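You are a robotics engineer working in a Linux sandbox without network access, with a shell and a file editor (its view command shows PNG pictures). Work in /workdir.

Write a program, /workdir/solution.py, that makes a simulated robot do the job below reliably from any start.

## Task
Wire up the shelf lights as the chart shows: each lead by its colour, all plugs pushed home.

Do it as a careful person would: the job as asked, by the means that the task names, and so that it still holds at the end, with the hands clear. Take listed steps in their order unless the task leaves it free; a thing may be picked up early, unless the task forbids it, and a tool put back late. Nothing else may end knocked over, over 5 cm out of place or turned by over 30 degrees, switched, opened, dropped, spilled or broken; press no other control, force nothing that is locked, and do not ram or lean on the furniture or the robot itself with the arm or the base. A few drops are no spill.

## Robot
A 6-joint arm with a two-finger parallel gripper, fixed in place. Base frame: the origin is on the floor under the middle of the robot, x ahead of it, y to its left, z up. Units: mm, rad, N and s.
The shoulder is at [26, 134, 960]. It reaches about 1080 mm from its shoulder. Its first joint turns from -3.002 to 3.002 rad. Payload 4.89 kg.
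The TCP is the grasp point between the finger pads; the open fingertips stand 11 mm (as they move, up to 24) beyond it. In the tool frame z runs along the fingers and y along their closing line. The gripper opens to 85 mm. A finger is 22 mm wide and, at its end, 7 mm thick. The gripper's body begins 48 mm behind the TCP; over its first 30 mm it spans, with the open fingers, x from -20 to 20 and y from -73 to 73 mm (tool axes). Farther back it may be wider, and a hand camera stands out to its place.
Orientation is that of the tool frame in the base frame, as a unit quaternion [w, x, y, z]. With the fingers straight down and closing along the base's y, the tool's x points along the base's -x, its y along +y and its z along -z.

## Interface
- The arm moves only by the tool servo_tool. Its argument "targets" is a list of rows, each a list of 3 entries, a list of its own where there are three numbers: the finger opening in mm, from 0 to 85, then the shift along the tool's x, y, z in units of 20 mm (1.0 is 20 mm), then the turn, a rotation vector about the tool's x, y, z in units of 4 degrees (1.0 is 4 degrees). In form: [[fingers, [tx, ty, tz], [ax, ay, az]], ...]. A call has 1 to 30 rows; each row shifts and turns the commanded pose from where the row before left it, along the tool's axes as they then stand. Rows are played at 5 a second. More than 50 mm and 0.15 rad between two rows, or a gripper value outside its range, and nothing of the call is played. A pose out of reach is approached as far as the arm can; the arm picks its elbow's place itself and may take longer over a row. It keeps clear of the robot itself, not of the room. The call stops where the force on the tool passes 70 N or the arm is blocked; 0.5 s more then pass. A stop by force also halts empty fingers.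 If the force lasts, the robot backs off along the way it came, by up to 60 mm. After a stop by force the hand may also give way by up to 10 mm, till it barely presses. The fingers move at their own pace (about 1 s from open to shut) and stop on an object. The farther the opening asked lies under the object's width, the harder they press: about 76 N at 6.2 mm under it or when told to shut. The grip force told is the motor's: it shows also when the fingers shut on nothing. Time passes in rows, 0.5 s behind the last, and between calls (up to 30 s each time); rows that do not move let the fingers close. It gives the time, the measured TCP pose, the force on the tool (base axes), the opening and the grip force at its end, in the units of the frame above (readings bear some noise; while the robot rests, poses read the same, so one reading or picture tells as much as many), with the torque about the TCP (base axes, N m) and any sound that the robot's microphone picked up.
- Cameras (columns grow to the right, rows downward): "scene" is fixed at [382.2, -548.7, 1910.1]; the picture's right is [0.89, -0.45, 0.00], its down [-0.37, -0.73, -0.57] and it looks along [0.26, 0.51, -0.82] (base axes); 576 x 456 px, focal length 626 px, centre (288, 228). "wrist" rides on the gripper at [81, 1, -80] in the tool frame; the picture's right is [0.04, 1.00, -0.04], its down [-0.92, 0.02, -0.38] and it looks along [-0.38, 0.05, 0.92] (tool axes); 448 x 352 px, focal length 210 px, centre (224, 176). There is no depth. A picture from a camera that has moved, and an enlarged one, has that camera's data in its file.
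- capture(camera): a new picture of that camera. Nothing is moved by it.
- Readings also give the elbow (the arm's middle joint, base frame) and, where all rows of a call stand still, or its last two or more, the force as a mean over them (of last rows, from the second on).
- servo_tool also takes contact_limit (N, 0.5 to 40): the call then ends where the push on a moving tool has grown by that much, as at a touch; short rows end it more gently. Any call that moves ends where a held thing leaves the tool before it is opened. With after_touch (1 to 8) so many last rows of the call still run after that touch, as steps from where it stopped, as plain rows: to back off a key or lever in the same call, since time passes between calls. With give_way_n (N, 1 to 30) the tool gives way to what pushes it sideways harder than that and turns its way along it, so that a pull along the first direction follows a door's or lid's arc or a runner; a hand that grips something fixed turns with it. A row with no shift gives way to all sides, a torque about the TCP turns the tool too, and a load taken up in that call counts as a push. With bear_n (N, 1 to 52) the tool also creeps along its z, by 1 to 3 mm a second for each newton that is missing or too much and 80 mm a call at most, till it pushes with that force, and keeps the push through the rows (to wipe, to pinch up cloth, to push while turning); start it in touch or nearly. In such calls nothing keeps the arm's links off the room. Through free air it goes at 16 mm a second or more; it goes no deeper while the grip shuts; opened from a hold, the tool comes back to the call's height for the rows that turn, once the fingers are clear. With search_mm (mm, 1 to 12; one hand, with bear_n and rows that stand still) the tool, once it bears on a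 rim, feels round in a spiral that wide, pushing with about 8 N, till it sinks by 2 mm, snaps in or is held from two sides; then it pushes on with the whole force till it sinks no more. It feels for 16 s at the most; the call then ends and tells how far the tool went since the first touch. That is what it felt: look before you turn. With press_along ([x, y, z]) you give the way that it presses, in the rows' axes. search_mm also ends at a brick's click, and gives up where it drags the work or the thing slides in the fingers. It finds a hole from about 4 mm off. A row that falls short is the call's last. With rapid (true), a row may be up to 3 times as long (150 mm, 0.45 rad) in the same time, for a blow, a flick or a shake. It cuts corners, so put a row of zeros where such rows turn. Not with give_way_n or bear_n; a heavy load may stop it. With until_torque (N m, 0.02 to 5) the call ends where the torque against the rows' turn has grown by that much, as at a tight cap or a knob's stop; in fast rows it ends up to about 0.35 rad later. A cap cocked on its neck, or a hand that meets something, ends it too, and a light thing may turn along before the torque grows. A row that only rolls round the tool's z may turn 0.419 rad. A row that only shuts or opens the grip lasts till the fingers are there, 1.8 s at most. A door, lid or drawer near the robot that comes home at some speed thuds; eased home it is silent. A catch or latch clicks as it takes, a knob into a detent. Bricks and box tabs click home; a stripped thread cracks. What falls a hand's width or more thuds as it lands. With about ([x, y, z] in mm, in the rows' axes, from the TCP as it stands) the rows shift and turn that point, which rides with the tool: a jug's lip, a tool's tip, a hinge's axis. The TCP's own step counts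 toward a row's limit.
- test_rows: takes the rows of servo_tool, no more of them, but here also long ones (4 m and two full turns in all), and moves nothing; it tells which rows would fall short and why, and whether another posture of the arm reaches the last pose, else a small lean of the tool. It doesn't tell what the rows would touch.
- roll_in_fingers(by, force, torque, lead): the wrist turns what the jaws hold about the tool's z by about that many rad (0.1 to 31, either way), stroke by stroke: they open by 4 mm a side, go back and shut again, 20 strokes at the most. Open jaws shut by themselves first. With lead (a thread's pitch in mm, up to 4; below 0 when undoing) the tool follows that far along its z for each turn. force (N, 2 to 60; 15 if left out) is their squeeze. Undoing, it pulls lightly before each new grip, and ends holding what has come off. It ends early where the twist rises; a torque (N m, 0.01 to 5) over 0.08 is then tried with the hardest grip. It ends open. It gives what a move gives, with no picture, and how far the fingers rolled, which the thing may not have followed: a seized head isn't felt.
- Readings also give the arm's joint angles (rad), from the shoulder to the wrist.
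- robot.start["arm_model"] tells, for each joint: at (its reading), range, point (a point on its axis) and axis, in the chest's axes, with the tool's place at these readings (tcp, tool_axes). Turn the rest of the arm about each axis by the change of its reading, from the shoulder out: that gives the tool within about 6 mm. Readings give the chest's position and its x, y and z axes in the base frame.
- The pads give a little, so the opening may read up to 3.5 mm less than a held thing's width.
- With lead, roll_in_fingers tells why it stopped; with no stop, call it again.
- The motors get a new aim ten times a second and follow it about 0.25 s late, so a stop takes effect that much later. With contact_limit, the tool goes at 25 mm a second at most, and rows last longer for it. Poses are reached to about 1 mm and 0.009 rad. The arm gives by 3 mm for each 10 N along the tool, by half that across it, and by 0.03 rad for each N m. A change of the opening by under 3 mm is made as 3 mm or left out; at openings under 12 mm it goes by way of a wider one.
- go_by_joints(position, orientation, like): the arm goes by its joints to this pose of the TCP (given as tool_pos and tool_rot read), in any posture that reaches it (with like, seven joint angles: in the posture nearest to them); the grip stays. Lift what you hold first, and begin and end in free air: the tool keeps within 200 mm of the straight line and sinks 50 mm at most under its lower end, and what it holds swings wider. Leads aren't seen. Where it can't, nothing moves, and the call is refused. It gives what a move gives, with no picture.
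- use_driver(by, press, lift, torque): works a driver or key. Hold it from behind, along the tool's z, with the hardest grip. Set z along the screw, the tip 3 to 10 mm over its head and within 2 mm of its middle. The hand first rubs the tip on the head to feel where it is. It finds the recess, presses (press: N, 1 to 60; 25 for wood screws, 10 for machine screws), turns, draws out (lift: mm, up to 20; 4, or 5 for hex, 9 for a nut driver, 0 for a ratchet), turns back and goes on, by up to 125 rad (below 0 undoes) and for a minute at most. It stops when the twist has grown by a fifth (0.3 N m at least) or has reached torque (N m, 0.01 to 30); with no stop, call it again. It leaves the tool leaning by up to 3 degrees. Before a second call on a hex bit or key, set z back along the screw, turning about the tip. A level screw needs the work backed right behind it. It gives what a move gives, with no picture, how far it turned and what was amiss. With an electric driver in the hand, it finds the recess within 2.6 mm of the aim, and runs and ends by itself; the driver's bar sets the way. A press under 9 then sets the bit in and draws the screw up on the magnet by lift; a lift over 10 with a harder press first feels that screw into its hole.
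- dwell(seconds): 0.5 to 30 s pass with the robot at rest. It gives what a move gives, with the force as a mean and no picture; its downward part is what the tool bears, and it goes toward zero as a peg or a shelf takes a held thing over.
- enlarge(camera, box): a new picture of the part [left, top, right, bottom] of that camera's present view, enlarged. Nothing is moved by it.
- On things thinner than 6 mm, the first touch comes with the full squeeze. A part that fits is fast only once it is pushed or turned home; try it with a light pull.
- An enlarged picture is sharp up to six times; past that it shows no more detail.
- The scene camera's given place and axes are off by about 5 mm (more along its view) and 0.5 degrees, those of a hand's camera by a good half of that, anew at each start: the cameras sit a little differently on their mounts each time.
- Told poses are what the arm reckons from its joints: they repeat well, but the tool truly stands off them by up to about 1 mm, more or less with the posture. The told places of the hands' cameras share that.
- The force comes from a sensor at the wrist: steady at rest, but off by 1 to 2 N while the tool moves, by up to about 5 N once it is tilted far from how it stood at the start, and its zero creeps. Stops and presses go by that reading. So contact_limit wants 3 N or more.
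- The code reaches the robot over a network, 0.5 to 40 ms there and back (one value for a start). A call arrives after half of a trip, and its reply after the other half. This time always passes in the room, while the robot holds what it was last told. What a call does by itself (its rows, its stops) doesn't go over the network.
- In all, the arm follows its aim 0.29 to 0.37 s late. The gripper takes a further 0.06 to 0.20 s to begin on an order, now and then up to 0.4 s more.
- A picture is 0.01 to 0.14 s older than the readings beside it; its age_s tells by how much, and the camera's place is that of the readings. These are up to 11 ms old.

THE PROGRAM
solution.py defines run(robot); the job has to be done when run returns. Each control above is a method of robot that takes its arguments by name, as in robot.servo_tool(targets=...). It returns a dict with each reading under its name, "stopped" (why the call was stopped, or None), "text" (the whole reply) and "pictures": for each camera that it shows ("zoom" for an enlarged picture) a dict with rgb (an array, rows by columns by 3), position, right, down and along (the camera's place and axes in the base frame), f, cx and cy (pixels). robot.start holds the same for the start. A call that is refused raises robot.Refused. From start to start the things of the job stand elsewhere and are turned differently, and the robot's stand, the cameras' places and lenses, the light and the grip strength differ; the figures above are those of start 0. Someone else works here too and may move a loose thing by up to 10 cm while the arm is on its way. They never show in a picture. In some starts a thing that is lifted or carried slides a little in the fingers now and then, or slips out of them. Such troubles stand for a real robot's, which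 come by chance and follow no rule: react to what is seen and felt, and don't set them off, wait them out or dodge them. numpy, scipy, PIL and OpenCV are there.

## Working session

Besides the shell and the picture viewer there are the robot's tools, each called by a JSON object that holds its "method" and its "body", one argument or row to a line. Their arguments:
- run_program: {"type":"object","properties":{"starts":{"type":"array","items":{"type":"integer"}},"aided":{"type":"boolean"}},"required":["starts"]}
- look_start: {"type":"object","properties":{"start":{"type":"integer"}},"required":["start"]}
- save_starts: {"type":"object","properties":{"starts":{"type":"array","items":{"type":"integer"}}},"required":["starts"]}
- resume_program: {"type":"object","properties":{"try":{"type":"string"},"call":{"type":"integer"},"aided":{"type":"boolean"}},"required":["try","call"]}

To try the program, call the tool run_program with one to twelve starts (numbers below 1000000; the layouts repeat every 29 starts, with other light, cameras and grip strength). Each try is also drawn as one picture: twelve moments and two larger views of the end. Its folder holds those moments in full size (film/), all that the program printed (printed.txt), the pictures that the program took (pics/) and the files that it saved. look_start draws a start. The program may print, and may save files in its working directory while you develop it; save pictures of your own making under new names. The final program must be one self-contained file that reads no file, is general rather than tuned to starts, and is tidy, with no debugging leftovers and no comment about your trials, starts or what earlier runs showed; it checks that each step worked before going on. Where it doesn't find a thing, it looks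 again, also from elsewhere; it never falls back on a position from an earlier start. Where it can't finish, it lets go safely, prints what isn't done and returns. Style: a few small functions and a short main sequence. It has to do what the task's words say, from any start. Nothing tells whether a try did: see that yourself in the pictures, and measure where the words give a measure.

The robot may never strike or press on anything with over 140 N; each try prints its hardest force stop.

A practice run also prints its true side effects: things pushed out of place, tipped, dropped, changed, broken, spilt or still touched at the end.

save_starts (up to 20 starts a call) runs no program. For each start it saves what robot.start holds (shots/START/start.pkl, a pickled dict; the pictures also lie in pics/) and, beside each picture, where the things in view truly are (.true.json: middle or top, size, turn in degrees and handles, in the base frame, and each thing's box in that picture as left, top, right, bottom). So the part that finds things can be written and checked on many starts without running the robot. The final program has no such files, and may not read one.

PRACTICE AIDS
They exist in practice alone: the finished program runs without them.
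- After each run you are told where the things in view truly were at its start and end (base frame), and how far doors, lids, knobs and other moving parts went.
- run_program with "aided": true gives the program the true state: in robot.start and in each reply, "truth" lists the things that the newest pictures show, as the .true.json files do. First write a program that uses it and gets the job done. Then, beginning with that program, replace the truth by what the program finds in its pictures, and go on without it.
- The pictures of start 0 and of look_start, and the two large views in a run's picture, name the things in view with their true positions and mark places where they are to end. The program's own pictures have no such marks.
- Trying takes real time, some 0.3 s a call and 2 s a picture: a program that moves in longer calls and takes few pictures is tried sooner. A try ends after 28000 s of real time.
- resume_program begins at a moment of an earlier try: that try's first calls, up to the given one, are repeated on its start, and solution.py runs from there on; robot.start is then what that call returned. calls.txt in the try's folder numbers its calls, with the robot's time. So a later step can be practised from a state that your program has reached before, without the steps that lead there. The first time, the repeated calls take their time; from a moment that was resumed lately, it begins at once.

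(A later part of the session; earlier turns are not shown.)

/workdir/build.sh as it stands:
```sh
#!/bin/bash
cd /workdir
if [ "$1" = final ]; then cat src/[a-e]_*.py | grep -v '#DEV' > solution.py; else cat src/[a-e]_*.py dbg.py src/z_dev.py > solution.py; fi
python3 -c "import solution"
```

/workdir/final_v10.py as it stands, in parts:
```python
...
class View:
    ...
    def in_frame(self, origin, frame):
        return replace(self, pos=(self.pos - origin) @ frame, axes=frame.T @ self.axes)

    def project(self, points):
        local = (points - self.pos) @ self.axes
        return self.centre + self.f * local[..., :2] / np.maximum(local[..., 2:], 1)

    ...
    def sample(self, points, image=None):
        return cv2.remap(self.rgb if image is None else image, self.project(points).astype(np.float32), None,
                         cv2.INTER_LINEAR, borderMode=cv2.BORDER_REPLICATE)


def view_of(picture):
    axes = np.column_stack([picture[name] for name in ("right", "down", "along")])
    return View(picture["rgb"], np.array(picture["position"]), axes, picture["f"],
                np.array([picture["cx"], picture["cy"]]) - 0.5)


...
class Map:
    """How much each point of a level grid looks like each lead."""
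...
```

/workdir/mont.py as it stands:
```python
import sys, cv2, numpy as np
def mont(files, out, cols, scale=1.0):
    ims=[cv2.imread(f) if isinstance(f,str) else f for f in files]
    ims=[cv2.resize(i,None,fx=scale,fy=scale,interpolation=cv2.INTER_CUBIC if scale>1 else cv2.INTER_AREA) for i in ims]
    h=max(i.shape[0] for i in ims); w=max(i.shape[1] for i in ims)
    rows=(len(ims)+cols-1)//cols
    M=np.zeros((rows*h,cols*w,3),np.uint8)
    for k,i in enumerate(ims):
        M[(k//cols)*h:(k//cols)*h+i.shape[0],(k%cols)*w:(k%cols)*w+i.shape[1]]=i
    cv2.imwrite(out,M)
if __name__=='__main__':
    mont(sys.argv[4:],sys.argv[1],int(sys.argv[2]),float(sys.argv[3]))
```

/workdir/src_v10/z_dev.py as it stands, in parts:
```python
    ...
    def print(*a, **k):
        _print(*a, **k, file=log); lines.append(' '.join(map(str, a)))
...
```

```bash
cd /workdir && cat runs/051_start310018/pics/414_zoom.json; echo; cat > om.py <<'EOF'
import sys, json, glob, cv2, numpy as np
from mont import mont
import final_v10 as S
def load(R,n):
    j=json.load(open('%s/pics/%03d_zoom.json'%(R,n))); j['rgb']=cv2.imread('%s/pics/%03d_zoom.png'%(R,n))[...,::-1].copy()
    return S.view_of(j)
def frame(p0,p9):
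    p0,p9=np.array(p0,float),np.array(p9,float); left=p0-p9; yaw=np.arctan2(-left[0],left[1])
    F=S.Rotation.from_euler('z',yaw).as_matrix(); return p9+F[:,0]*13-[0,0,35],F
def mosaic(R,ns,o,F,y=(-200,620)):
    g=S.Map((-260,y[0]),(60,y[1]),5,1.0).grid; out=np.zeros(g.shape,np.uint8); best=np.full(g.shape[:2],1e9)
    for n in ns:
        v=load(R,n).in_frame(o,F); px=v.project(g); ok=np.all((px>0)&(px<[447,330]),axis=-1)
        d=np.where(ok,np.linalg.norm(g-v.pos,axis=2),1e10); m=d<best; out[m]=v.sample(g)[m]; best[m]=d[m]
    im=out[::-1,::-1,::-1].copy(); cv2.putText(im,str(ns[0]),(5,310),0,0.6,(0,255,255),2); return im
if __name__=='__main__':
    R='runs/051_start310018'; o,F=frame([580,713,783],[693,52,783])
    G=[[226,228,230,232],[260,262,264,266],[295,297,299,301],[318,320,322,324],[348,351,353,355],[371,373,375,377],[393,395,397,399],[414,416,418,420],[444,447,449,451],[490,492,495,497],[526,528,530,532],[565,567,569,571]]
    mont([mosaic(R,g,o,F) for g in G[:6]],'v/a.png',2); mont([mosaic(R,g,o,F) for g in G[6:]],'v/b.png',2)
EOF
python3 om.py
```

```text
{"position": [571.7, 11.0, 1086.5], "right": [-0.2412, 0.9693, 0.0472], "down": [0.9262, 0.2155, 0.3095], "along": [0.2898, 0.1183, -0.9497], "f": 356.7, "cx": 247.9, "cy": 254.9, "age_s": 0.045}
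```

View /workdir/v/a.png

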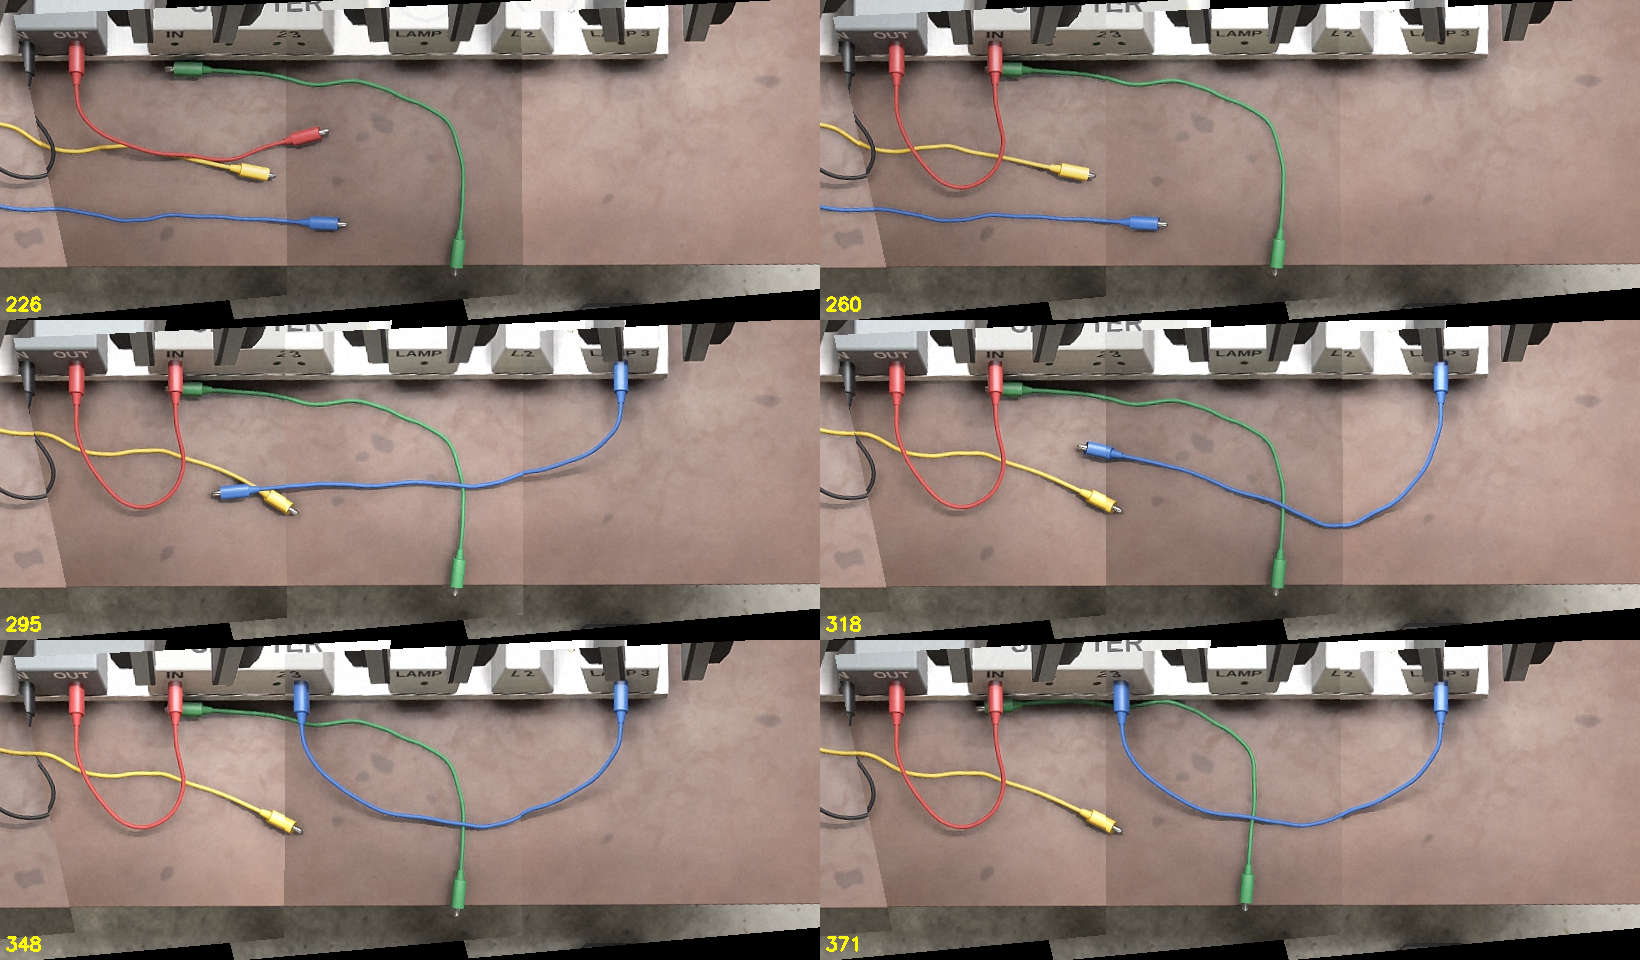

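View /workdir/v/b.png

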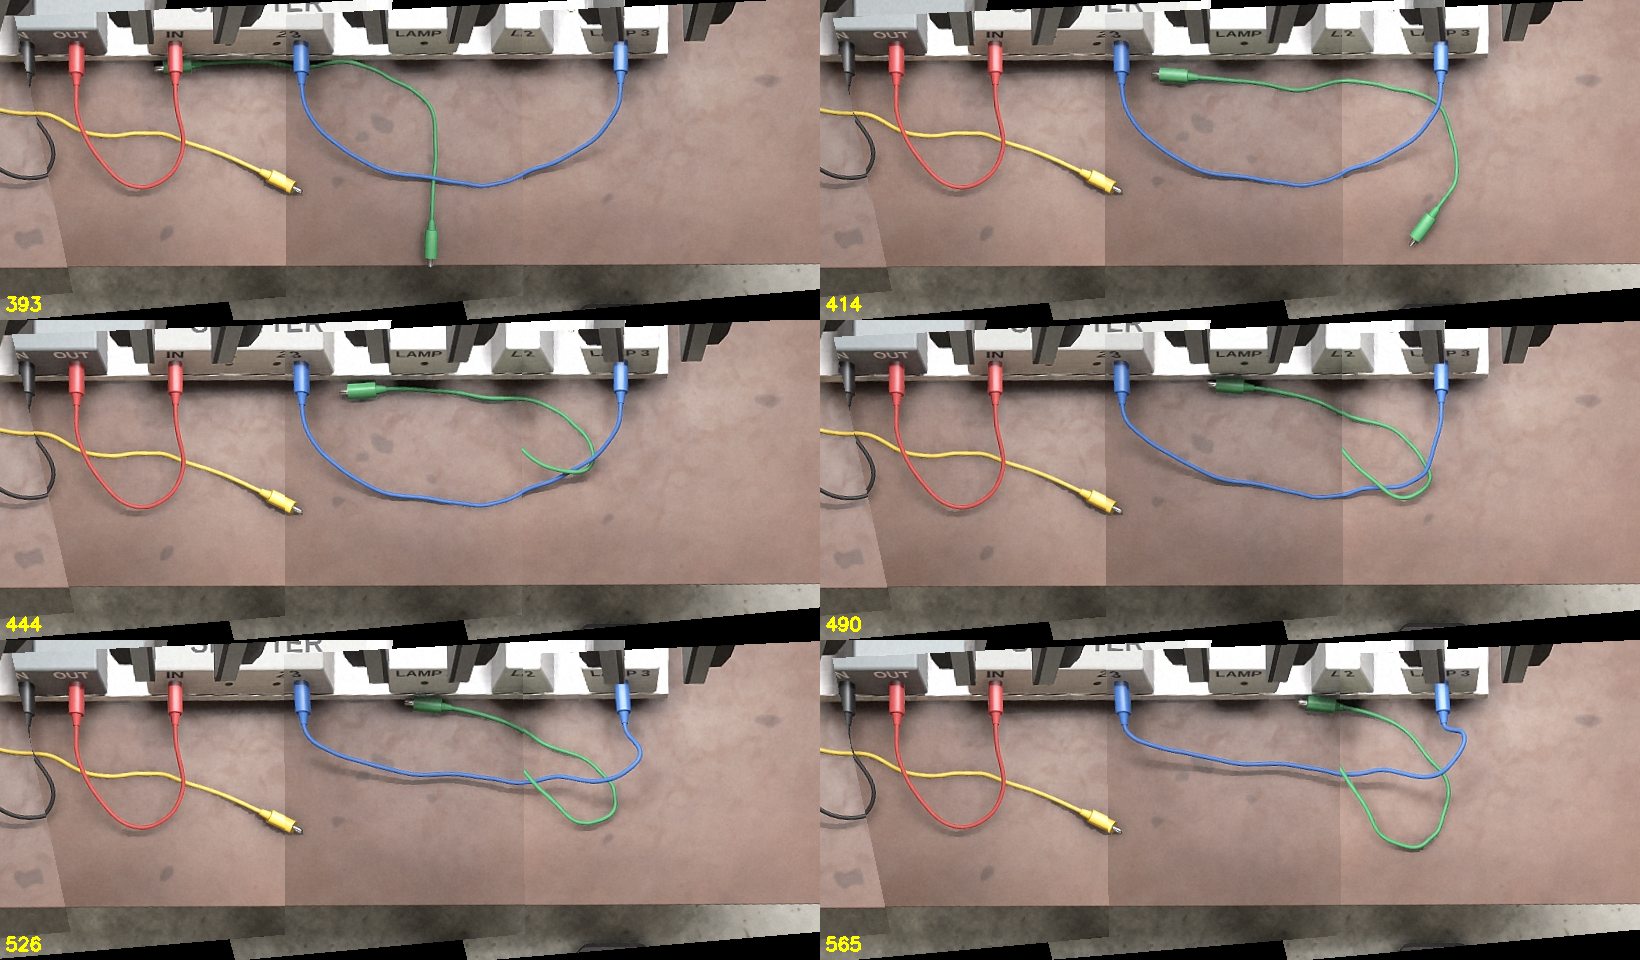

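```bash
cd /workdir && cat > om2.py <<'EOF'
from om import *
import os,re
def groups(R):
    f0=json.load(open(R+'/pics/000_wrist.json'))['f']; G=[]; last=-9
    for p in sorted(glob.glob(R+'/pics/*_zoom.json')):
        n=int(os.path.basename(p).split('_')[0]); j=json.load(open(p))
        if abs(j['f']/f0-1.45)<0.04:
            if n-last>3 or len(G[-1])>=5: G.append([])
            G[-1].append(n); last=n
    return G
def sheet(R,p0,p9,sel,out,cols=2,scale=1.0,y=(-200,620)):
    o,F=frame(p0,p9); G=groups(R); print(len(G),[g[0] for g in G])
    mont([mosaic(R,g,o,F,y) for g in G[sel]],out,cols,scale)
if __name__=='__main__':
    sheet('runs/051_start310019',[644,808,767],[731,143,767],slice(5,17),'v/a.png',3,0.7)
EOF
python3 om2.py; cat runs/050_start310010/printed.txt
```

```text
22 [66, 83, 120, 163, 188, 220, 254, 285, 318, 349, 360, 383, 394, 423, 455, 469, 479, 496, 506, 541, 570, 602]
The black lead could not be gripped; looking again.
The yellow lead caught on something; looking again.
All ten plugs are home.
```

View /workdir/v/a.png

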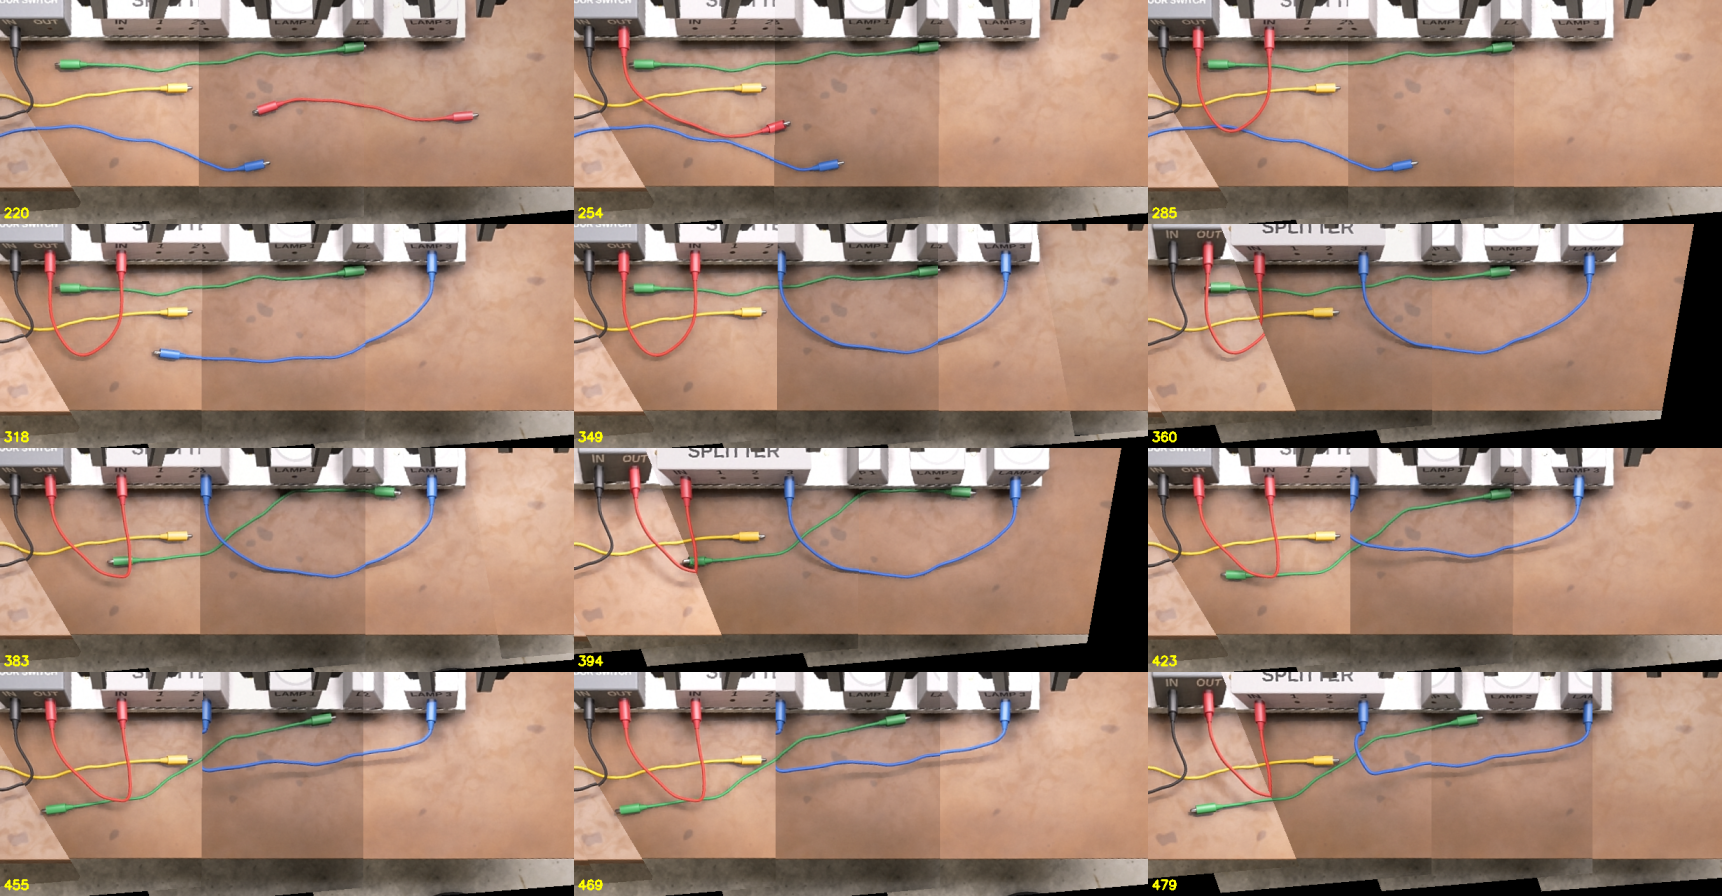

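```bash
cd /workdir && ./build.sh && cat bk4.py && cat ov2.py
```

```text
from mp import *
import os,inspect,sys
from multiprocessing import Pool
if not os.path.exists('v/adds.pkl'):
    D=[]; add=S.Map.add; cur=[]
    S.Map.add=lambda m,v,u:cur.append((v,np.packbits(u)))
    for R in sorted(glob.glob('runs/027*')+glob.glob('runs/029_start[12]?')+['runs/031_start18']):
        ks=[k for k in range(4) if bench(R,k).open_sockets('black')]
        for k in ks if '031' not in R else []:
            cur=[]; b,m=rebuild(R,k); D.append(('%s:%d'%(R[14:],k),len(b.open_sockets('black')),((b.edge,-250),(70,915),5,1.0),cur))
        for b,k,v in views(R):
            c=v.on_level(np.array([224.,176]),6.25)
            if abs(b.arm.axes[0,1])>0.999 and c[0]>-30 or k not in ks+[11,13]*('029_start18' in R): continue
            for cell in (0.5,1.0):
                cur=[]; b.paint(S.Map(c-60,c+60,6.25,cell),v); D.append(('%s:%d%s'%(R[14:],k,'cC'[cell>0.5]),0,(c-60,c+60,6.25,cell),cur))
    S.Map.add=add; pickle.dump([(a,b,c,[(vars(v),u) for v,u in d]) for a,b,c,d in D],open('v/adds.pkl','wb'))
D=pickle.load(open('v/adds.pkl','rb'))
src=inspect.getsource(S.colour_layers)
def variant(subs):
    s=src
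    for a,b in subs: assert a in s,a; s=s.replace(a,b)
    ns=dict(vars(S)); exec(s,ns); return ns['colour_layers']
def mapof(d):
    m=S.Map(*d[2])
    for v,u in d[3]: m.add(S.View(**v),np.unpackbits(u)[:m.x.size].reshape(m.x.shape)>0)
    return m
def ev(subs):
    S.colour_layers=variant(subs); true,false,close,yf=[],[],{},[]
    for i,d in enumerate(D):
        m=mapof(d); n=d[1]
        P=[p for p in S.find_plugs(m,'black') if n==2 or np.hypot(p.pos[0],p.pos[1]-671)>45]
        if n:
            true+=[(round(float(x),2),d[0]) for x in ([p.score for p in P]+[0,0])[:n]]; false+=[(round(float(p.score),2),d[0],int(p.pos[0])) for p in P[n:]]
            if d[0].endswith(':0'): yf.append(([p.score for p in S.find_plugs(m,'yellow')]+[0,0,0])[1:3])
        else: close[d[0],i]=max([p.score for p in P],default=0)
    return true,false,close,np.array(yf)
def compare(V):
    res=Pool(2).map(ev,V)
    keys=[k for k in res[0][2] if max(r[2][k] for r in res)>0.7]
    for v,(true,false,close,yf) in zip(V,res):
        c=sorted((round(float(close[k]),2),k[0]) for k in keys)
        print([b for a,b in v],'\n over',sorted(true)[:5],np.median([t[0] for t in true]),'\n false',sorted(false)[::-1][:4],'\n close',c[:6],np.median([t[0] for t in c]),'\n yellow',np.sort(yf[:,0])[:4].round(2).tolist(),np.sort(yf[:,1])[-4:].round(2).tolist())
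if __name__=='__main__':
    W='np.clip(0.75 / max(0.1, np.median(red + yellow)), 1.5, 3) * greyer'
    compare([[],[('1.5 * greyer',W)],[('1.5 * greyer',W.replace('0.75','0.9'))],[('1.5 * greyer',W),('60 / cell','90 / cell')]])
import sys,cv2,numpy as np
from ev import *
from mont import mont
ims=[]
for a in sys.argv[2:]:
    r,ks=a.split(':'); fs=sorted(glob.glob('runs/'+r+'/d*over.jpg'))
    for k in map(int,ks.split(',')):
        im=lab(fs[k],'',True)[50:].copy(); cv2.putText(im,'%s:%d'%(r[9:],k),(20,16),0,0.6,(255,255,255),1); ims.append(im)
mont(ims,'v/a.png',2 if len(ims)>3 else 1,float(sys.argv[1]))
```

{"method": "run_program", "body": {
  "starts": [310017,310018,310019,310020,310010,310016]
}}

```text
start 310017: the program ran to its end; ended at 1128 s after 588 calls; force stops 0; side effects: none; picture: runs/052_start310017/film.png
truly, at the start (base frame, mm): black lead middle [749.0, -123.0, 735.0]; black plug middle [677.0, -18.0, 738.0], turned -129.0 degrees; black plug middle [736.0, -252.0, 738.0], turned -27.0 degrees; red lead middle [799.0, -138.0, 735.0]; red plug middle [769.0, -1.0, 738.0], turned 11.0 degrees; red plug middle [859.0, -260.0, 738.0], turned -146.0 degrees; yellow lead middle [791.0, 427.0, 735.0]; yellow plug middle [817.0, 598.0, 738.0], turned -2.0 degrees; yellow plug middle [824.0, 265.0, 739.0], turned -47.0 degrees; green lead middle [757.0, 284.0, 737.0]; green plug middle [734.0, 472.0, 739.0], turned -82.0 degrees; green plug middle [708.0, 94.0, 738.0], turned -14.0 degrees; blue lead middle [807.0, 317.0, 735.0]; blue plug middle [830.0, 534.0, 738.0], turned -9.0 degrees; blue plug middle [818.0, 100.0, 738.0], turned -5.0 degrees
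truly, at the end (base frame, mm): black lead middle [809.0, 488.0, 758.0]; black plug middle [889.0, 529.0, 767.0], turned 86.0 degrees; black plug middle [877.0, 440.0, 767.0], turned -95.0 degrees; red lead middle [849.0, 313.0, 770.0]; red plug middle [871.0, 397.0, 767.0], turned -133.0 degrees; red plug middle [858.0, 303.0, 766.0], turned -98.0 degrees; yellow lead middle [755.0, 170.0, 751.0]; yellow plug middle [849.0, 260.0, 767.0], turned -117.0 degrees; yellow plug middle [826.0, 62.0, 766.0], turned 140.0 degrees; green lead middle [749.0, 102.0, 749.0]; green plug middle [847.0, 218.0, 767.0], turned -104.0 degrees; green plug middle [813.0, -37.0, 766.0], turned 97.0 degrees; blue lead middle [742.0, 29.0, 748.0]; blue plug middle [841.0, 177.0, 767.0], turned -98.0 degrees; blue plug middle [798.0, -135.0, 766.0], turned -129.0 degrees; wiring chart middle [1111.0, 211.0, 859.0], turned -94.0 degrees
All ten plugs are home. failed steps 0 aside 3

start 310018: the program ran to its end; ended at 2742 s after 1888 calls; force stops 0; side effects: none; picture: runs/052_start310018/film.png
truly, at the start (base frame, mm): black lead middle [529.0, 34.0, 750.0]; black plug middle [510.0, 168.0, 754.0], turned 179.0 degrees; black plug middle [584.0, -79.0, 753.0], turned 7.0 degrees; red lead middle [642.0, 206.0, 752.0]; red plug middle [557.0, 310.0, 754.0], turned 37.0 degrees; red plug middle [659.0, 75.0, 753.0], turned -12.0 degrees; yellow lead middle [537.0, 581.0, 750.0]; yellow plug middle [554.0, 760.0, 753.0], turned 163.0 degrees; yellow plug middle [543.0, 401.0, 753.0], turned 7.0 degrees; green lead middle [616.0, 276.0, 750.0]; green plug middle [621.0, 470.0, 753.0], turned -11.0 degrees; green plug middle [577.0, 96.0, 753.0],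 turned 135.0 degrees; blue lead middle [467.0, 542.0, 750.0]; blue plug middle [444.0, 763.0, 753.0], turned 11.0 degrees; blue plug middle [494.0, 323.0, 753.0], turned 179.0 degrees
truly, at the end (base frame, mm): black lead middle [518.0, 645.0, 771.0]; black plug middle [580.0, 713.0, 783.0], turned 94.0 degrees; black plug middle [594.0, 627.0, 783.0], turned 109.0 degrees; red lead middle [536.0, 519.0, 772.0]; red plug middle [602.0, 582.0, 782.0], turned -63.0 degrees; red plug middle [617.0, 494.0, 783.0], turned -81.0 degrees; yellow lead middle [559.0, 333.0, 767.0]; yellow plug middle [625.0, 446.0, 783.0], turned -79.0 degrees; yellow plug middle [660.0, 250.0, 783.0], turned 100.0 degrees; green lead middle [591.0, 255.0, 758.0]; green plug middle [628.0, 440.0, 754.0], turned -18.0 degrees; green plug middle [677.0, 151.0, 783.0], turned -71.0 degrees; blue lead middle [588.0, 188.0, 762.0]; blue plug middle [640.0, 361.0, 783.0], turned -81.0 degrees; blue plug middle [694.0, 53.0, 782.0], turned 124.0 degrees
Not done: a plug has not snapped home on these leads: green. failed steps 23 aside 4

start 310019: the program ran to its end; ended at 1144 s after 593 calls; force stops 0; side effects: none; picture: runs/052_start310019/film.png
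truly, at the start (base frame, mm): black lead middle [686.0, 258.0, 735.0]; black plug middle [669.0, 396.0, 738.0], turned -177.0 degrees; black plug middle [724.0, 132.0, 738.0], turned 23.0 degrees; red lead middle [639.0, 211.0, 735.0]; red plug middle [637.0, 350.0, 738.0], turned -166.0 degrees; red plug middle [641.0, 72.0, 738.0], turned 20.0 degrees; yellow lead middle [595.0, 678.0, 734.0]; yellow plug middle [590.0, 857.0, 738.0], turned 60.0 degrees; yellow plug middle [627.0, 501.0, 738.0], turned 15.0 degrees; green lead middle [674.0, 454.0, 734.0]; green plug middle [642.0, 652.0, 738.0], turned 12.0 degrees; green plug middle [717.0, 258.0, 738.0], turned -176.0 degrees; blue lead middle [540.0, 587.0, 734.0]; blue plug middle [498.0, 785.0, 738.0], turned 44.0 degrees; blue plug middle [534.0, 379.0, 738.0], turned -147.0 degrees
truly, at the end (base frame, mm): black lead middle [580.0, 747.0, 758.0]; black plug middle [646.0, 808.0, 767.0], turned 96.0 degrees; black plug middle [657.0, 720.0, 767.0], turned -82.0 degrees; red lead middle [597.0, 606.0, 762.0]; red plug middle [662.0, 675.0, 767.0], turned 88.0 degrees; red plug middle [674.0, 585.0, 767.0], turned -71.0 degrees; yellow lead middle [607.0, 427.0, 758.0]; yellow plug middle [679.0, 538.0, 767.0], turned -86.0 degrees; yellow plug middle [706.0, 341.0, 767.0], turned -145.0 degrees; green lead middle [617.0, 359.0, 750.0]; green plug middle [685.0, 495.0, 767.0], turned -82.0 degrees; green plug middle [718.0, 242.0, 767.0], turned -83.0 degrees; blue lead middle [627.0, 295.0, 754.0]; blue plug middle [690.0, 453.0, 767.0], turned -72.0 degrees; blue plug middle [731.0, 143.0, 766.0], turned -128.0 degrees
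All ten plugs are home. failed steps 1 aside 6

start 310020: the program ran to its end; ended at 1227 s after 651 calls; force stops 0; side effects: none; picture: runs/052_start310020/film.png
truly, at the start (base frame, mm): black lead middle [524.0, 32.0, 747.0]; black plug middle [513.0, 173.0, 750.0], turned 9.0 degrees; black plug middle [533.0, -109.0, 750.0], turned 9.0 degrees; red lead middle [564.0, 16.0, 747.0]; red plug middle [594.0, 142.0, 750.0], turned -31.0 degrees; red plug middle [631.0, -77.0, 750.0], turned -120.0 degrees; yellow lead middle [503.0, 505.0, 748.0]; yellow plug middle [483.0, 675.0, 750.0], turned -149.0 degrees; yellow plug middle [553.0, 336.0, 750.0], turned 6.0 degrees; green lead middle [534.0, 258.0, 747.0]; green plug middle [512.0, 456.0, 750.0], turned 9.0 degrees; green plug middle [489.0, 81.0, 750.0], turned -89.0 degrees; blue lead middle [482.0, 505.0, 747.0]; blue plug middle [462.0, 726.0, 750.0], turned 10.0 degrees; blue plug middle [506.0, 286.0, 750.0], turned 165.0 degrees
truly, at the end (base frame, mm): black lead middle [521.0, 625.0, 770.0]; black plug middle [590.0, 670.0, 779.0], turned -71.0 degrees; black plug middle [601.0, 582.0, 780.0], turned -81.0 degrees; red lead middle [570.0, 458.0, 788.0]; red plug middle [606.0, 538.0, 779.0], turned -74.0 degrees; red plug middle [617.0, 447.0, 779.0], turned -83.0 degrees; yellow lead middle [552.0, 290.0, 764.0]; yellow plug middle [623.0, 399.0, 780.0], turned -91.0 degrees; yellow plug middle [648.0, 202.0, 779.0], turned -113.0 degrees; green lead middle [561.0, 222.0, 762.0]; green plug middle [629.0, 357.0, 779.0], turned -90.0 degrees; green plug middle [660.0, 103.0, 779.0], turned 66.0 degrees; blue lead middle [572.0, 149.0, 761.0]; blue plug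 middle [634.0, 314.0, 779.0], turned -104.0 degrees; blue plug middle [672.0, 4.0, 779.0], turned 117.0 degrees
All ten plugs are home. failed steps 1 aside 6

start 310010: the program ran to its end; ended at 1080 s after 558 calls; force stops 0; side effects: none; picture: runs/052_start310010/film.png
truly, at the start (base frame, mm): black lead middle [649.0, -38.0, 747.0]; black plug middle [664.0, 101.0, 750.0], turned 169.0 degrees; black plug middle [614.0, -174.0, 750.0], turned -16.0 degrees; red lead middle [732.0, -1.0, 749.0]; red plug middle [794.0, 122.0, 751.0], turned -113.0 degrees; red plug middle [735.0, -132.0, 750.0], turned -159.0 degrees; yellow lead middle [780.0, 398.0, 747.0]; yellow plug middle [772.0, 571.0, 750.0], turned -160.0 degrees; yellow plug middle [760.0, 220.0, 750.0], turned 175.0 degrees; green lead middle [706.0, 178.0, 747.0]; green plug middle [710.0, 365.0, 750.0], turned 166.0 degrees; green plug middle [782.0, 0.0, 750.0], turned 27.0 degrees; blue lead middle [694.0, 491.0, 747.0]; blue plug middle [659.0, 708.0, 750.0], turned 7.0 degrees; blue plug middle [677.0, 290.0, 751.0], turned 136.0 degrees
truly, at the end (base frame, mm): black lead middle [755.0, 530.0, 768.0]; black plug middle [833.0, 574.0, 779.0], turned 84.0 degrees; black plug middle [826.0, 485.0, 779.0], turned -88.0 degrees; red lead middle [744.0, 397.0, 770.0]; red plug middle [823.0, 441.0, 779.0], turned -24.0 degrees; red plug middle [816.0, 349.0, 779.0], turned -93.0 degrees; yellow lead middle [721.0, 208.0, 765.0]; yellow plug middle [813.0, 302.0, 779.0], turned -94.0 degrees; yellow plug middle [798.0, 104.0, 779.0], turned 112.0 degrees; green lead middle [718.0, 142.0, 760.0]; green plug middle [809.0, 259.0, 779.0], turned -33.0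 degrees; green plug middle [791.0, 4.0, 779.0], turned 102.0 degrees; blue lead middle [715.0, 65.0, 761.0]; blue plug middle [807.0, 217.0, 779.0], turned -94.0 degrees; blue plug middle [784.0, -95.0, 779.0], turned -95.0 degrees; wiring chart middle [1062.0, 144.0, 878.0], turned -85.0 degrees
All ten plugs are home. failed steps 0 aside 5

start 310016: the program ran to its end; ended at 1170 s after 636 calls; force stops 0; side effects: none; picture: runs/052_start310016/film.png
truly, at the start (base frame, mm): black lead middle [699.0, -109.0, 738.0]; black plug middle [732.0, 14.0, 739.0], turned 176.0 degrees; black plug middle [593.0, -183.0, 740.0], turned -129.0 degrees; red lead middle [707.0, -83.0, 738.0]; red plug middle [756.0, 47.0, 739.0], turned -14.0 degrees; red plug middle [658.0, -206.0, 739.0], turned -173.0 degrees; yellow lead middle [810.0, 314.0, 736.0]; yellow plug middle [849.0, 488.0, 739.0], turned -17.0 degrees; yellow plug middle [759.0, 141.0, 739.0], turned 158.0 degrees; green lead middle [707.0, 219.0, 736.0]; green plug middle [694.0, 409.0, 739.0], turned 19.0 degrees; green plug middle [620.0, 69.0, 739.0], turned -52.0 degrees; blue lead middle [758.0, 418.0, 737.0]; blue plug middle [782.0, 608.0, 739.0], turned 33.0 degrees; blue plug middle [658.0, 233.0, 739.0], turned 179.0 degrees
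truly, at the end (base frame, mm): black lead middle [819.0, 509.0, 756.0]; black plug middle [903.0, 536.0, 768.0], turned 76.0 degrees; black plug middle [880.0, 450.0, 768.0], turned -106.0 degrees; red lead middle [831.0, 364.0, 754.0]; red plug middle [869.0, 407.0, 768.0], turned 67.0 degrees; red plug middle [846.0, 319.0, 768.0], turned -103.0 degrees; yellow lead middle [728.0, 189.0, 750.0]; yellow plug middle [833.0, 273.0, 768.0], turned -109.0 degrees; yellow plug middle [782.0, 81.0, 768.0], turned -128.0 degrees; green lead middle [710.0, 134.0, 755.0]; green plug middle [822.0, 231.0, 768.0], turned -159.0 degrees; green plug middle [757.0, -16.0, 768.0], turned 89.0 degrees; blue lead middle [693.0, 64.0, 750.0]; blue plug middle [811.0, 190.0, 767.0], turned -72.0 degrees; blue plug middle [731.0, -112.0, 768.0], turned -123.0 degrees
All ten plugs are home. failed steps 5 aside 4
```

```bash
cd /workdir && cp final_v10.py solution.py; grep -v -E "press|seat|push snap" runs/052_start310018/log.txt | cut -c1-150 | head -110; cat mp.py; cat ev.py
```

```text
BA [ 5.3 -0.5  0.3 -2.  -0.3  1.6] [3 3 4 5 3 3 3 2 3 3] 0 0.0872023816333405 [1.8 7.4 1.2]
table -0.1 edge -209.0
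0 t 80.5 ('black', array([-176.,  146.,    5.]), 1.4, 0, True, 0.0)
   recheck (array([-176. ,  146.3,    6.2]), array([1.4, 0. , 0. ]), 0.81, True)
   touch -0.3 off [ 0.   0.5 -0.3] force 33.3 width 12.8
   tail aim [-125.  474.    5.] 32.0 end 689.0437577813229
1 t 170.3 ('black', array([-151.,  494.,    5.]), 4.29, 0, True, 0.7)
   recheck (array([-150.2,  491.9,    6.2]), array([4.3, 0. , 0. ]), 0.84, True)
   touch 3.7 off [-0.   0.3  3.8] force 33.7 width 12.8
   aside [-124.  460.   30.] 4.31  
2 t 215.6 ('black', array([-125.,  480.,    5.]), 4.24, 0, True, 0.0)
   recheck (array([-123.6,  478.2,    6.2]), array([4.3, 0. , 0. ]), 0.84, True)
   touch 0.0 off [-0.2  0.4  0.1] force 33.5 width 12.8
3 t 276.6 ('red', array([-104.,  280.,    5.]), 2.22, 0, True, 0.0)
   recheck (array([-105. ,  277.8,    6.2]), array([2.2, 0. , 0. ]), 0.98, True)
   touch -0.0 off [-0.4  0.   0.1] force 34.0 width 12.8
   tail aim [-81. 318.   5.] 38.0 end 552.6336137036468
4 t 352.4 ('red', array([-76., 315.,   5.]), 4.98, 0, True, 0.0)
   recheck (array([-76.3, 314.5,   6.2]), array([5., 0., 0.]), 0.96, True)
   touch -0.0 off [0.  0.3 0. ] force 33.9 width 12.8
5 t 411.0 ('blue', array([-166.,  299.,    5.]), 4.67, 0, True, 0.0)
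   recheck (array([-165. ,  297.6,    6.2]), array([4.7, 0. , 0. ]), 0.99, True)
   touch -0.1 off [ 0.7 -0.  -0.1] force 34.0 width 12.8
   tail aim [-70. 387.   5.] 35.0 end -17.160604149869926
6 t 492.2 ('blue', array([-113.,  390.,    5.]), 1.65, 0, True, 0.7)
   recheck (array([-113.5,  390.2,    6.2]), array([1.6, 0. , 0. ]), 0.97, True)
   touch 3.5 off [-0.4  0.3  3.6] force 33.8 width 14.1
   aside [-74. 340.  30.] 1.63  
7 t 536.9 ('blue', array([-71., 342.,   5.]), 1.32, 0, True, 0.2)
   recheck (array([-71.9, 343. ,   6.2]), array([1.3, 0. , 0. ]), 0.99, True)
   touch 0.0 off [-1.1 -0.8  0.1] force 33.7 width 12.8
8 t 595.2 ('green', array([-193.,  173.,    5.]), 2.97, 0, False, 1.0)
   recheck (array([-193.4,  173. ,    6.2]), array([6.1, 0. , 0. ]), 0.95, False)
   touch -0.4 off [-0.1 -0.2 -0.3] force 34.2 width 12.8
   aside [-154.  220.   30.] 2.97  
9 t 634.9 ('green', array([-170.,  208.,    5.]), 2.74, 0, True, 0.0)
   recheck (array([-169.6,  207.4,    6.2]), array([2.7, 0. , 0. ]), 0.98, True)
   touch -0.3 off [ 0.1 -0.6 -0.2] force 33.7 width 12.8
   tail aim [-152.  413.    5.] 37.0 end 66.71566123541338
10 t 713.6 None
11 t 726.0 None
12 t 736.0 ('green', array([-54., 308.,   5.]), 1.0, 96, False, 1.5)
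   recheck (array([-54.3, 307.6,   2.2]), array([1. , 0.1, 0. ]), 0.79, False)
   touch 0.1 off [-0.2 -0.   0.1] force 33.9 width 2.9
   aside [-84. 290.  16.] 0.82  
   [call 404 t 754 stopped in row 2: the force on the tool changed by as much as was asked; the commanded pose now lies on the ro [] F [1.9, -0.4, -3.
   FAILED caught on something
The green lead caught on something; looking again.
13 t 775.4 None
14 t 787.7 None
15 t 797.8 ('yellow', array([-125.,  342.,    5.]), 4.21, 0, True, 6.0)
   recheck (array([-125.4,  341.1,    6.2]), array([4.2, 0. , 0. ]), 0.98, True)
   touch -0.2 off [ 0.2  0.  -0.1] force 33.6 width 12.8
   tail aim [-152.  413.    5.] 30.0 end 28.024029080630186
16 t 881.8 None
17 t 894.1 None
18 t 904.1 ('yellow', array([-102.,  421.,    5.]), 0.77, 0, True, 6.0)
   recheck (array([-101.3,  420.4,    6.2]), array([0.8, 0. , 0. ]), 0.95, True)
   touch -0.2 off [ 0.2  0.2 -0.2] force 34.2 width 13.1
19 t 959.2 None
20 t 971.4 None
   closer [-19. 376.   5.] 0.68 0
21 t 985.5 None
   closer [-12. 394.   5.] 0.69 0
22 t 1040.0 ('green', array([-66., 291.,   5.]), 0.96, 102, False, 1.5)
   recheck None
   FAILED could not be gripped
The green lead could not be gripped; looking again.
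23 t 1061.8 None
24 t 1073.7 None
   closer [-19. 375.   5.] 0.66 0
25 t 1088.8 None
   closer [-13. 393.   5.] 0.7 0
26 t 1144.3 ('green', array([-79., 271.,   5.]), 1.01, 126, False, 1.6)
   recheck None
   FAILED could not be gripped
The green lead could not be gripped; looking again.
27 t 1166.3 None
28 t 1178.3 None
   closer [-19. 375.   5.] 0.66 0
29 t 1192.1 None
   closer [-13. 393.   5.] 0.71 0
30 t 1246.8 ('green', array([-66., 292.,   5.]), 0.97, 102, False, 2.7)
   recheck None
   FAILED could not be gripped
The green lead could not be gripped; looking again.
31 t 1268.6 None
32 t 1280.7 None
   closer [-19. 376.   5.] 0.68 0
33 t 1295.0 None
   closer [-13. 393.   5.] 0.69 0
34 t 1349.5 ('green', array([-79., 271.,   5.]), 1.01, 126, False, 2.8)
   recheck None
   FAILED could not be gripped
The green lead could not be gripped; looking again.
35 t 1371.5 None
36 t 1383.5 None
   closer [-18. 377.   5.] 0.67 0
37 t 1397.3 ('green', array([-40., 335.,   5.]), 1.12, 54, False, 2.0)
   recheck None
   FAILED could not be gripped
The green lead could not be gripped; looking again.
38 t 1416.5 None
39 t 1428.4 None
   closer [-19. 376.   5.] 0.67 0
40 t 1442.8 ('green', array([-40., 335.,   5.]), 1.12, 54, False, 3.2)
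   recheck None
   FAILED could not be gripped
The green lead could not be gripped; looking again.
import cv2,numpy as np,glob,pickle,solution as S
def from_jpg(f):
    im=cv2.imread(f); im=im[:im.shape[0]//2][::-1,::-1,::-1].copy()
    m=S.Map((70-im.shape[0],-300),(70,-300+im.shape[1]),5,1.0); m.rgb=im.copy()
    ok=cv2.erode((cv2.morphologyEx(im.max(2),cv2.MORPH_CLOSE,np.ones((17,17)))>15).astype(np.uint8),np.ones((3,3)))>0
    im[~ok]=np.median(im[ok],axis=0); m.range[ok]=1
    for c,l in S.colour_layers(im,1.0).items():
        m.uppermost[c]=(l>0.5)&ok; m.layers[c]=cv2.morphologyEx(l,cv2.MORPH_CLOSE,S.disc(7))*ok
    m.layers['black'][S.by_rail(m.grid,12)]=0
    return m
def bench(R,step):
    d=pickle.load(open('%s/s%02d.pkl'%(R,step),'rb'))
    arm=S.Arm.__new__(S.Arm); arm.shoulder,arm.origin,arm.frame=d['shoulder'],d['origin'],d['frame']
    b=S.Bench.__new__(S.Bench); b.tried=[]; b.misses=0; b.__dict__.update(d['bench'],arm=arm); return b
def over(R,step):
    f=sorted(glob.glob(R+'/d*over.jpg'))[step]; m=from_jpg(f)
    for z in glob.glob(R+'/m'+f.split('/')[-1][1:4]+'.npz'):
        z=np.load(z); m.range=np.where(z['shown'],1,np.inf)
        for i,c in enumerate(S.LEADS): m.layers[c]=z['layers'][i].astype(np.float32)/100; m.uppermost[c]=z['upper'][i]
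    return m
import json
def rebuild(R,step,n=4):
    d=pickle.load(open('%s/s%02d.pkl'%(R,step),'rb')); b=bench(R,step)
    cam=S.Camera.__new__(S.Camera); cam.arm,cam.error,cam.mount,cam.size=b.arm,d['error'],S.View(**d['mount']),np.array([448,352]); b.camera=cam
    ps=sorted(glob.glob(R+'/pics/*zoom.png'),key=lambda f:int(f.split('/')[-1].split('_')[0]))
    calls=[int(l.split()[0]) for l in open(R+'/calls.txt') if 'enlarge' in l]
    m=S.Map((b.edge,S.TABLE_ENDS[0]),(70,S.TABLE_ENDS[1]),5,1.0)
    for p in [p for p,c in zip(ps,calls) if c>d['call']][:n]:
        j=json.load(open(p[:-3]+'json')); j['rgb']=cv2.imread(p)[...,::-1].copy()
        v=S.view_of(j); b.arm.axes=b.arm.frame.T@v.axes@cam.mount.axes.T
        b.paint(m,v.corrected(cam.error).in_frame(b.arm.origin,b.arm.frame))
    return b,m
def views(R):
    d=pickle.load(open('%s/s00.pkl'%R,'rb')); b=bench(R,0)
    cam=S.Camera.__new__(S.Camera); cam.arm,cam.error,cam.mount,cam.size=b.arm,d['error'],S.View(**d['mount']),np.array([448,352]); b.camera=cam
    ps=sorted(glob.glob(R+'/pics/*zoom.png'),key=lambda f:int(f.split('/')[-1].split('_')[0]))
    calls=[int(l.split()[0]) for l in open(R+'/calls.txt') if 'enlarge' in l]
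    starts=[pickle.load(open(f,'rb'))['call'] for f in sorted(glob.glob(R+'/s[0-9][0-9].pkl'))]
    for p,c in zip(ps,calls):
        j=json.load(open(p[:-3]+'json'))
        if c>starts[0] and 2.2<j['f']/cam.mount.f<2.6:
            j['rgb']=cv2.imread(p)[...,::-1].copy(); v=S.view_of(j); b.arm.axes=b.arm.frame.T@v.axes@cam.mount.axes.T
            yield b,int(np.searchsorted(starts,c))-1,v.corrected(cam.error).in_frame(b.arm.origin,b.arm.frame)
import glob,re,os,cv2
def steps(R):
    """list of (header+lines, files) per step"""
    txt='\n'+open(R+'/log.txt').read()
    parts=re.split(r'\n(?=\d+ t )',txt)[1:]
    fs=sorted(f for f in glob.glob(R+'/d[0-9][0-9][0-9]_*') if not f.endswith('pkl'))
    groups=[]
    for f in fs:
        if 'over' in f: groups.append([])
        if groups: groups[-1].append(f)
    return list(zip(parts,groups))
def lab(f,t,half=False):
    im=cv2.imread(f)
    if half: im=im[:im.shape[0]//2].copy()
    cv2.putText(im,t,(3,14),0,0.45,(255,255,255),1); return im
def callof(R,f):
    import numpy as np
    im=cv2.imread(glob.glob(R+'/'+f+'*.png')[0])
    for p in glob.glob(R+'/pics/*zoom.png'):
        q=cv2.imread(p)
        if q.shape==im.shape and np.abs(q.astype(int)-im).mean()<0.5: return p
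def inhand(f,t=''):
    import pickle,numpy as np,solution as S
    d=pickle.load(open(f[:-3]+'pkl','rb')); v=S.View(**d['view']); im=v.rgb[...,::-1].copy()
    c=d['pos']+d['axes']@d['held']; a=S.heading(d['angles'][0]); l=d['axes'][:,1]; u=np.cross(a,l)
    for x,r in ((13,6.25),(-13,6.25),(22.5,2.5),(-23,3)):
        P=v.project(np.array([c+a*x+r*(l*np.cos(k)+u*np.sin(k)) for k in np.linspace(0,6.28,24)]))
        cv2.polylines(im,[P.round().astype(int)],True,(255,255,255))
    P=v.project(np.array([d['pos']+d['axes']@[x,y,24] for x,y in ((11,13),(11,-13),(-11,-13),(-11,13))]))
    cv2.polylines(im,[P.round().astype(int)],True,(0,255,255))
    cv2.putText(im,f[5:-4]+t,(3,18),0,0.6,(255,255,255),1)
    return im
def callno(R,f):
    p=callof(R,f); ps=sorted(glob.glob(R+'/pics/*zoom.png'),key=lambda f:int(f.split('/')[-1].split('_')[0]))
    return [l for l in open(R+'/calls.txt') if 'enlarge' in l][ps.index(p)].strip()
```

```bash
cd /workdir && tail -50 runs/052_start310017/log.txt | cut -c1-150; for s in 310016 310019 310020; do echo == $s; grep -B4 FAILED runs/052_start$s/log.txt | cut -c1-150; done
```

```text
      press False 4.4 [-10.1  -1.1   2.6] 11.9 -0.02
      press False 4.2 [-21.2  -1.7   4.4] 11.9 -0.03
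      press False 4.0 [-28.   -2.1   6.4] 11.9 -0.03
      press False 3.7 [-35.4  -1.    6. ] 11.9 -0.04
      press False 2.7 [-40.8  -2.5   4.4] 11.9 -0.05
      press False 1.1 [-44.4  -2.1   2.5] 11.9 -0.06
      press False -0.1 [-48.2  -3.2   2.8] 11.9 -0.06
      press False -1.1 [-52.1  -2.9   3. ] 11.9 -0.01
      press False -1.9 [-49.8  -1.5   1.7] 11.9 0.04
   [call 491 t 967 stopped in row 2: the force on the tool changed by as much as was asked; the commanded pose now lies on the ro [] F [-4.5, 1.2, 2.5
   seat 4 [-2.8  0.4  0. ] -0.07 0.89
   again 4 6.5
      press False 8.7 [-9.6 -0.1  2. ] 6.5 -0.01
      press False 8.3 [-16.7   0.1   2.3] 6.5 -0.01
      press False 7.5 [-23.2   0.2   2.6] 6.5 -0.02
      press False 7.4 [-30.2   0.2   3.3] 6.5 -0.03
      press False 7.3 [-40.    0.7   3.2] 6.5 -0.04
      press False 7.0 [-47.    2.4   3.6] 6.5 -0.04
      press False 6.9 [-53.    1.4   2.9] 6.5 -0.05
      press False 6.4 [-54.    0.5   4.5] 6.5 -0.0
      press False 4.5 [-52.8   2.3   4.1] 7.2 0.05
      press False 2.9 [-54.6   0.6   6.2] 7.6 0.1
      press False 1.7 [-54.9   0.1   6.4] 7.9 0.15
      press False 1.3 [-51.2   0.    3.8] 7.9 0.11
      press False 1.4 [-54.    0.6   0.7] 7.9 0.05
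      press False 1.2 [-56.3  -0.5   0.6] 7.9 -0.0
      press False 0.8 [-54.8  -1.1   0.9] 7.9 -0.05
      press False 0.9 [-54.5  -0.1  -3.1] 7.9 -0.1
      press False 1.1 [-56.1   2.1  -5.2] 7.9 -0.15
      press False 0.9 [-59.8  -3.    0.6] 7.9 -0.11
      press True 0.6 [-56.3  -1.9   1.2] 7.9 -0.06
   seat 0 [-5.  0.  0.] 0.0 0.82
   again 0 5.8
      press False 7.0 [-5.9 -0.8  1.5] 5.8 0.11
      press False 7.3 [-15.8  -1.4   0.3] 5.8 0.1
      press False 7.2 [-23.7  -3.    3.1] 5.8 0.1
      press False 7.2 [-29.7  -4.6   3. ] 5.8 0.09
      press False 7.3 [-39.7  -6.3   4.3] 5.8 0.08
      press False 6.7 [-45.7  -5.3   3.7] 5.8 0.08
      press False 6.0 [-52.   -4.9   3.6] 6.1 0.07
   seat 1 [-0.4  0.8  0. ] 0.05 0.88
   seat 2 [-1.1 -1.9  0. ] 0.05 0.85
   seat 3 [-1.2 -0.9  0. ] 0.08 0.85
   seat 4 [-4.1  2.5  0. ] 0.0 0.92
   seat 5 [0.5 0.  0. ] 0.0 0.95
   seat 6 [0.2 0.8 0. ] 0.04 0.92
   seat 7 [-1.1 -0.3  0. ] -0.02 0.92
   seat 8 [1. 0. 0.] 0.0 0.97
   seat 9 [-0.5  0.5  0. ] 0.0 0.98
All ten plugs are home.
== 310016
   push snap True -0.2 [-9.6 -6.5  2.6] 12.5
   seat 0 [-5.2  1.6  0. ] 0.07 0.83
2 t 210.4 ('red', array([-113.,  513.,    5.]), 1.05, 174, False, -1.1)
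   recheck None
   FAILED could not be gripped
The red lead could not be gripped; looking again.
3 t 232.8 ('red', array([-112.,  513.,    5.]), 1.05, 174, False, 0.1)
   recheck None
   FAILED could not be gripped
--
   seat 7 [-2.4  0.   0. ] 0.0 0.91
14 t 877.4 None
15 t 890.6 ('yellow', array([-104.,  266.,    5.]), 0.83, 180, False, 3.9)
   recheck None
   FAILED could not be gripped
The yellow lead could not be gripped; looking again.
16 t 916.9 ('yellow', array([-42., 382.,   5.]), 1.1, 42, False, 1.7)
   recheck None
   FAILED could not be gripped
The yellow lead could not be gripped; looking again.
17 t 938.7 None
18 t 951.4 ('yellow', array([-105.,  266.,    5.]), 0.8, 180, False, 5.1)
   recheck None
   FAILED could not be gripped
== 310019
   touch -0.4 off [ 0.7  0.3 -0.4] force 53.0 width 13.2
   aside [-124.  430.   30.] 1.57  
   [call 319 t 598 stopped in row 12: the force on the tool changed by as much as was asked; the commanded pose now lies on the r [] F [1.1, 1.1, 0.0]
   [call 322 t 605 stopped in row 7: the force on the tool changed by as much as was asked; the commanded pose now lies on the ro [] F [4.5, 1.9, -1.5
   FAILED caught on something
== 310020
   aside [-65. 530.  16.] 3.93  
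8 t 522.5 ('red', array([-80., 362.,   5.]), 5.03, 0, False, 1.7)
   recheck (array([-80.5, 363. ,   6.2]), array([ 5. ,  0.5, -0.2]), 1.0, False)
   touch 4.2 off [-1.6  0.2 -4. ] force 48.0 width 0.0
   FAILED could not be gripped
```

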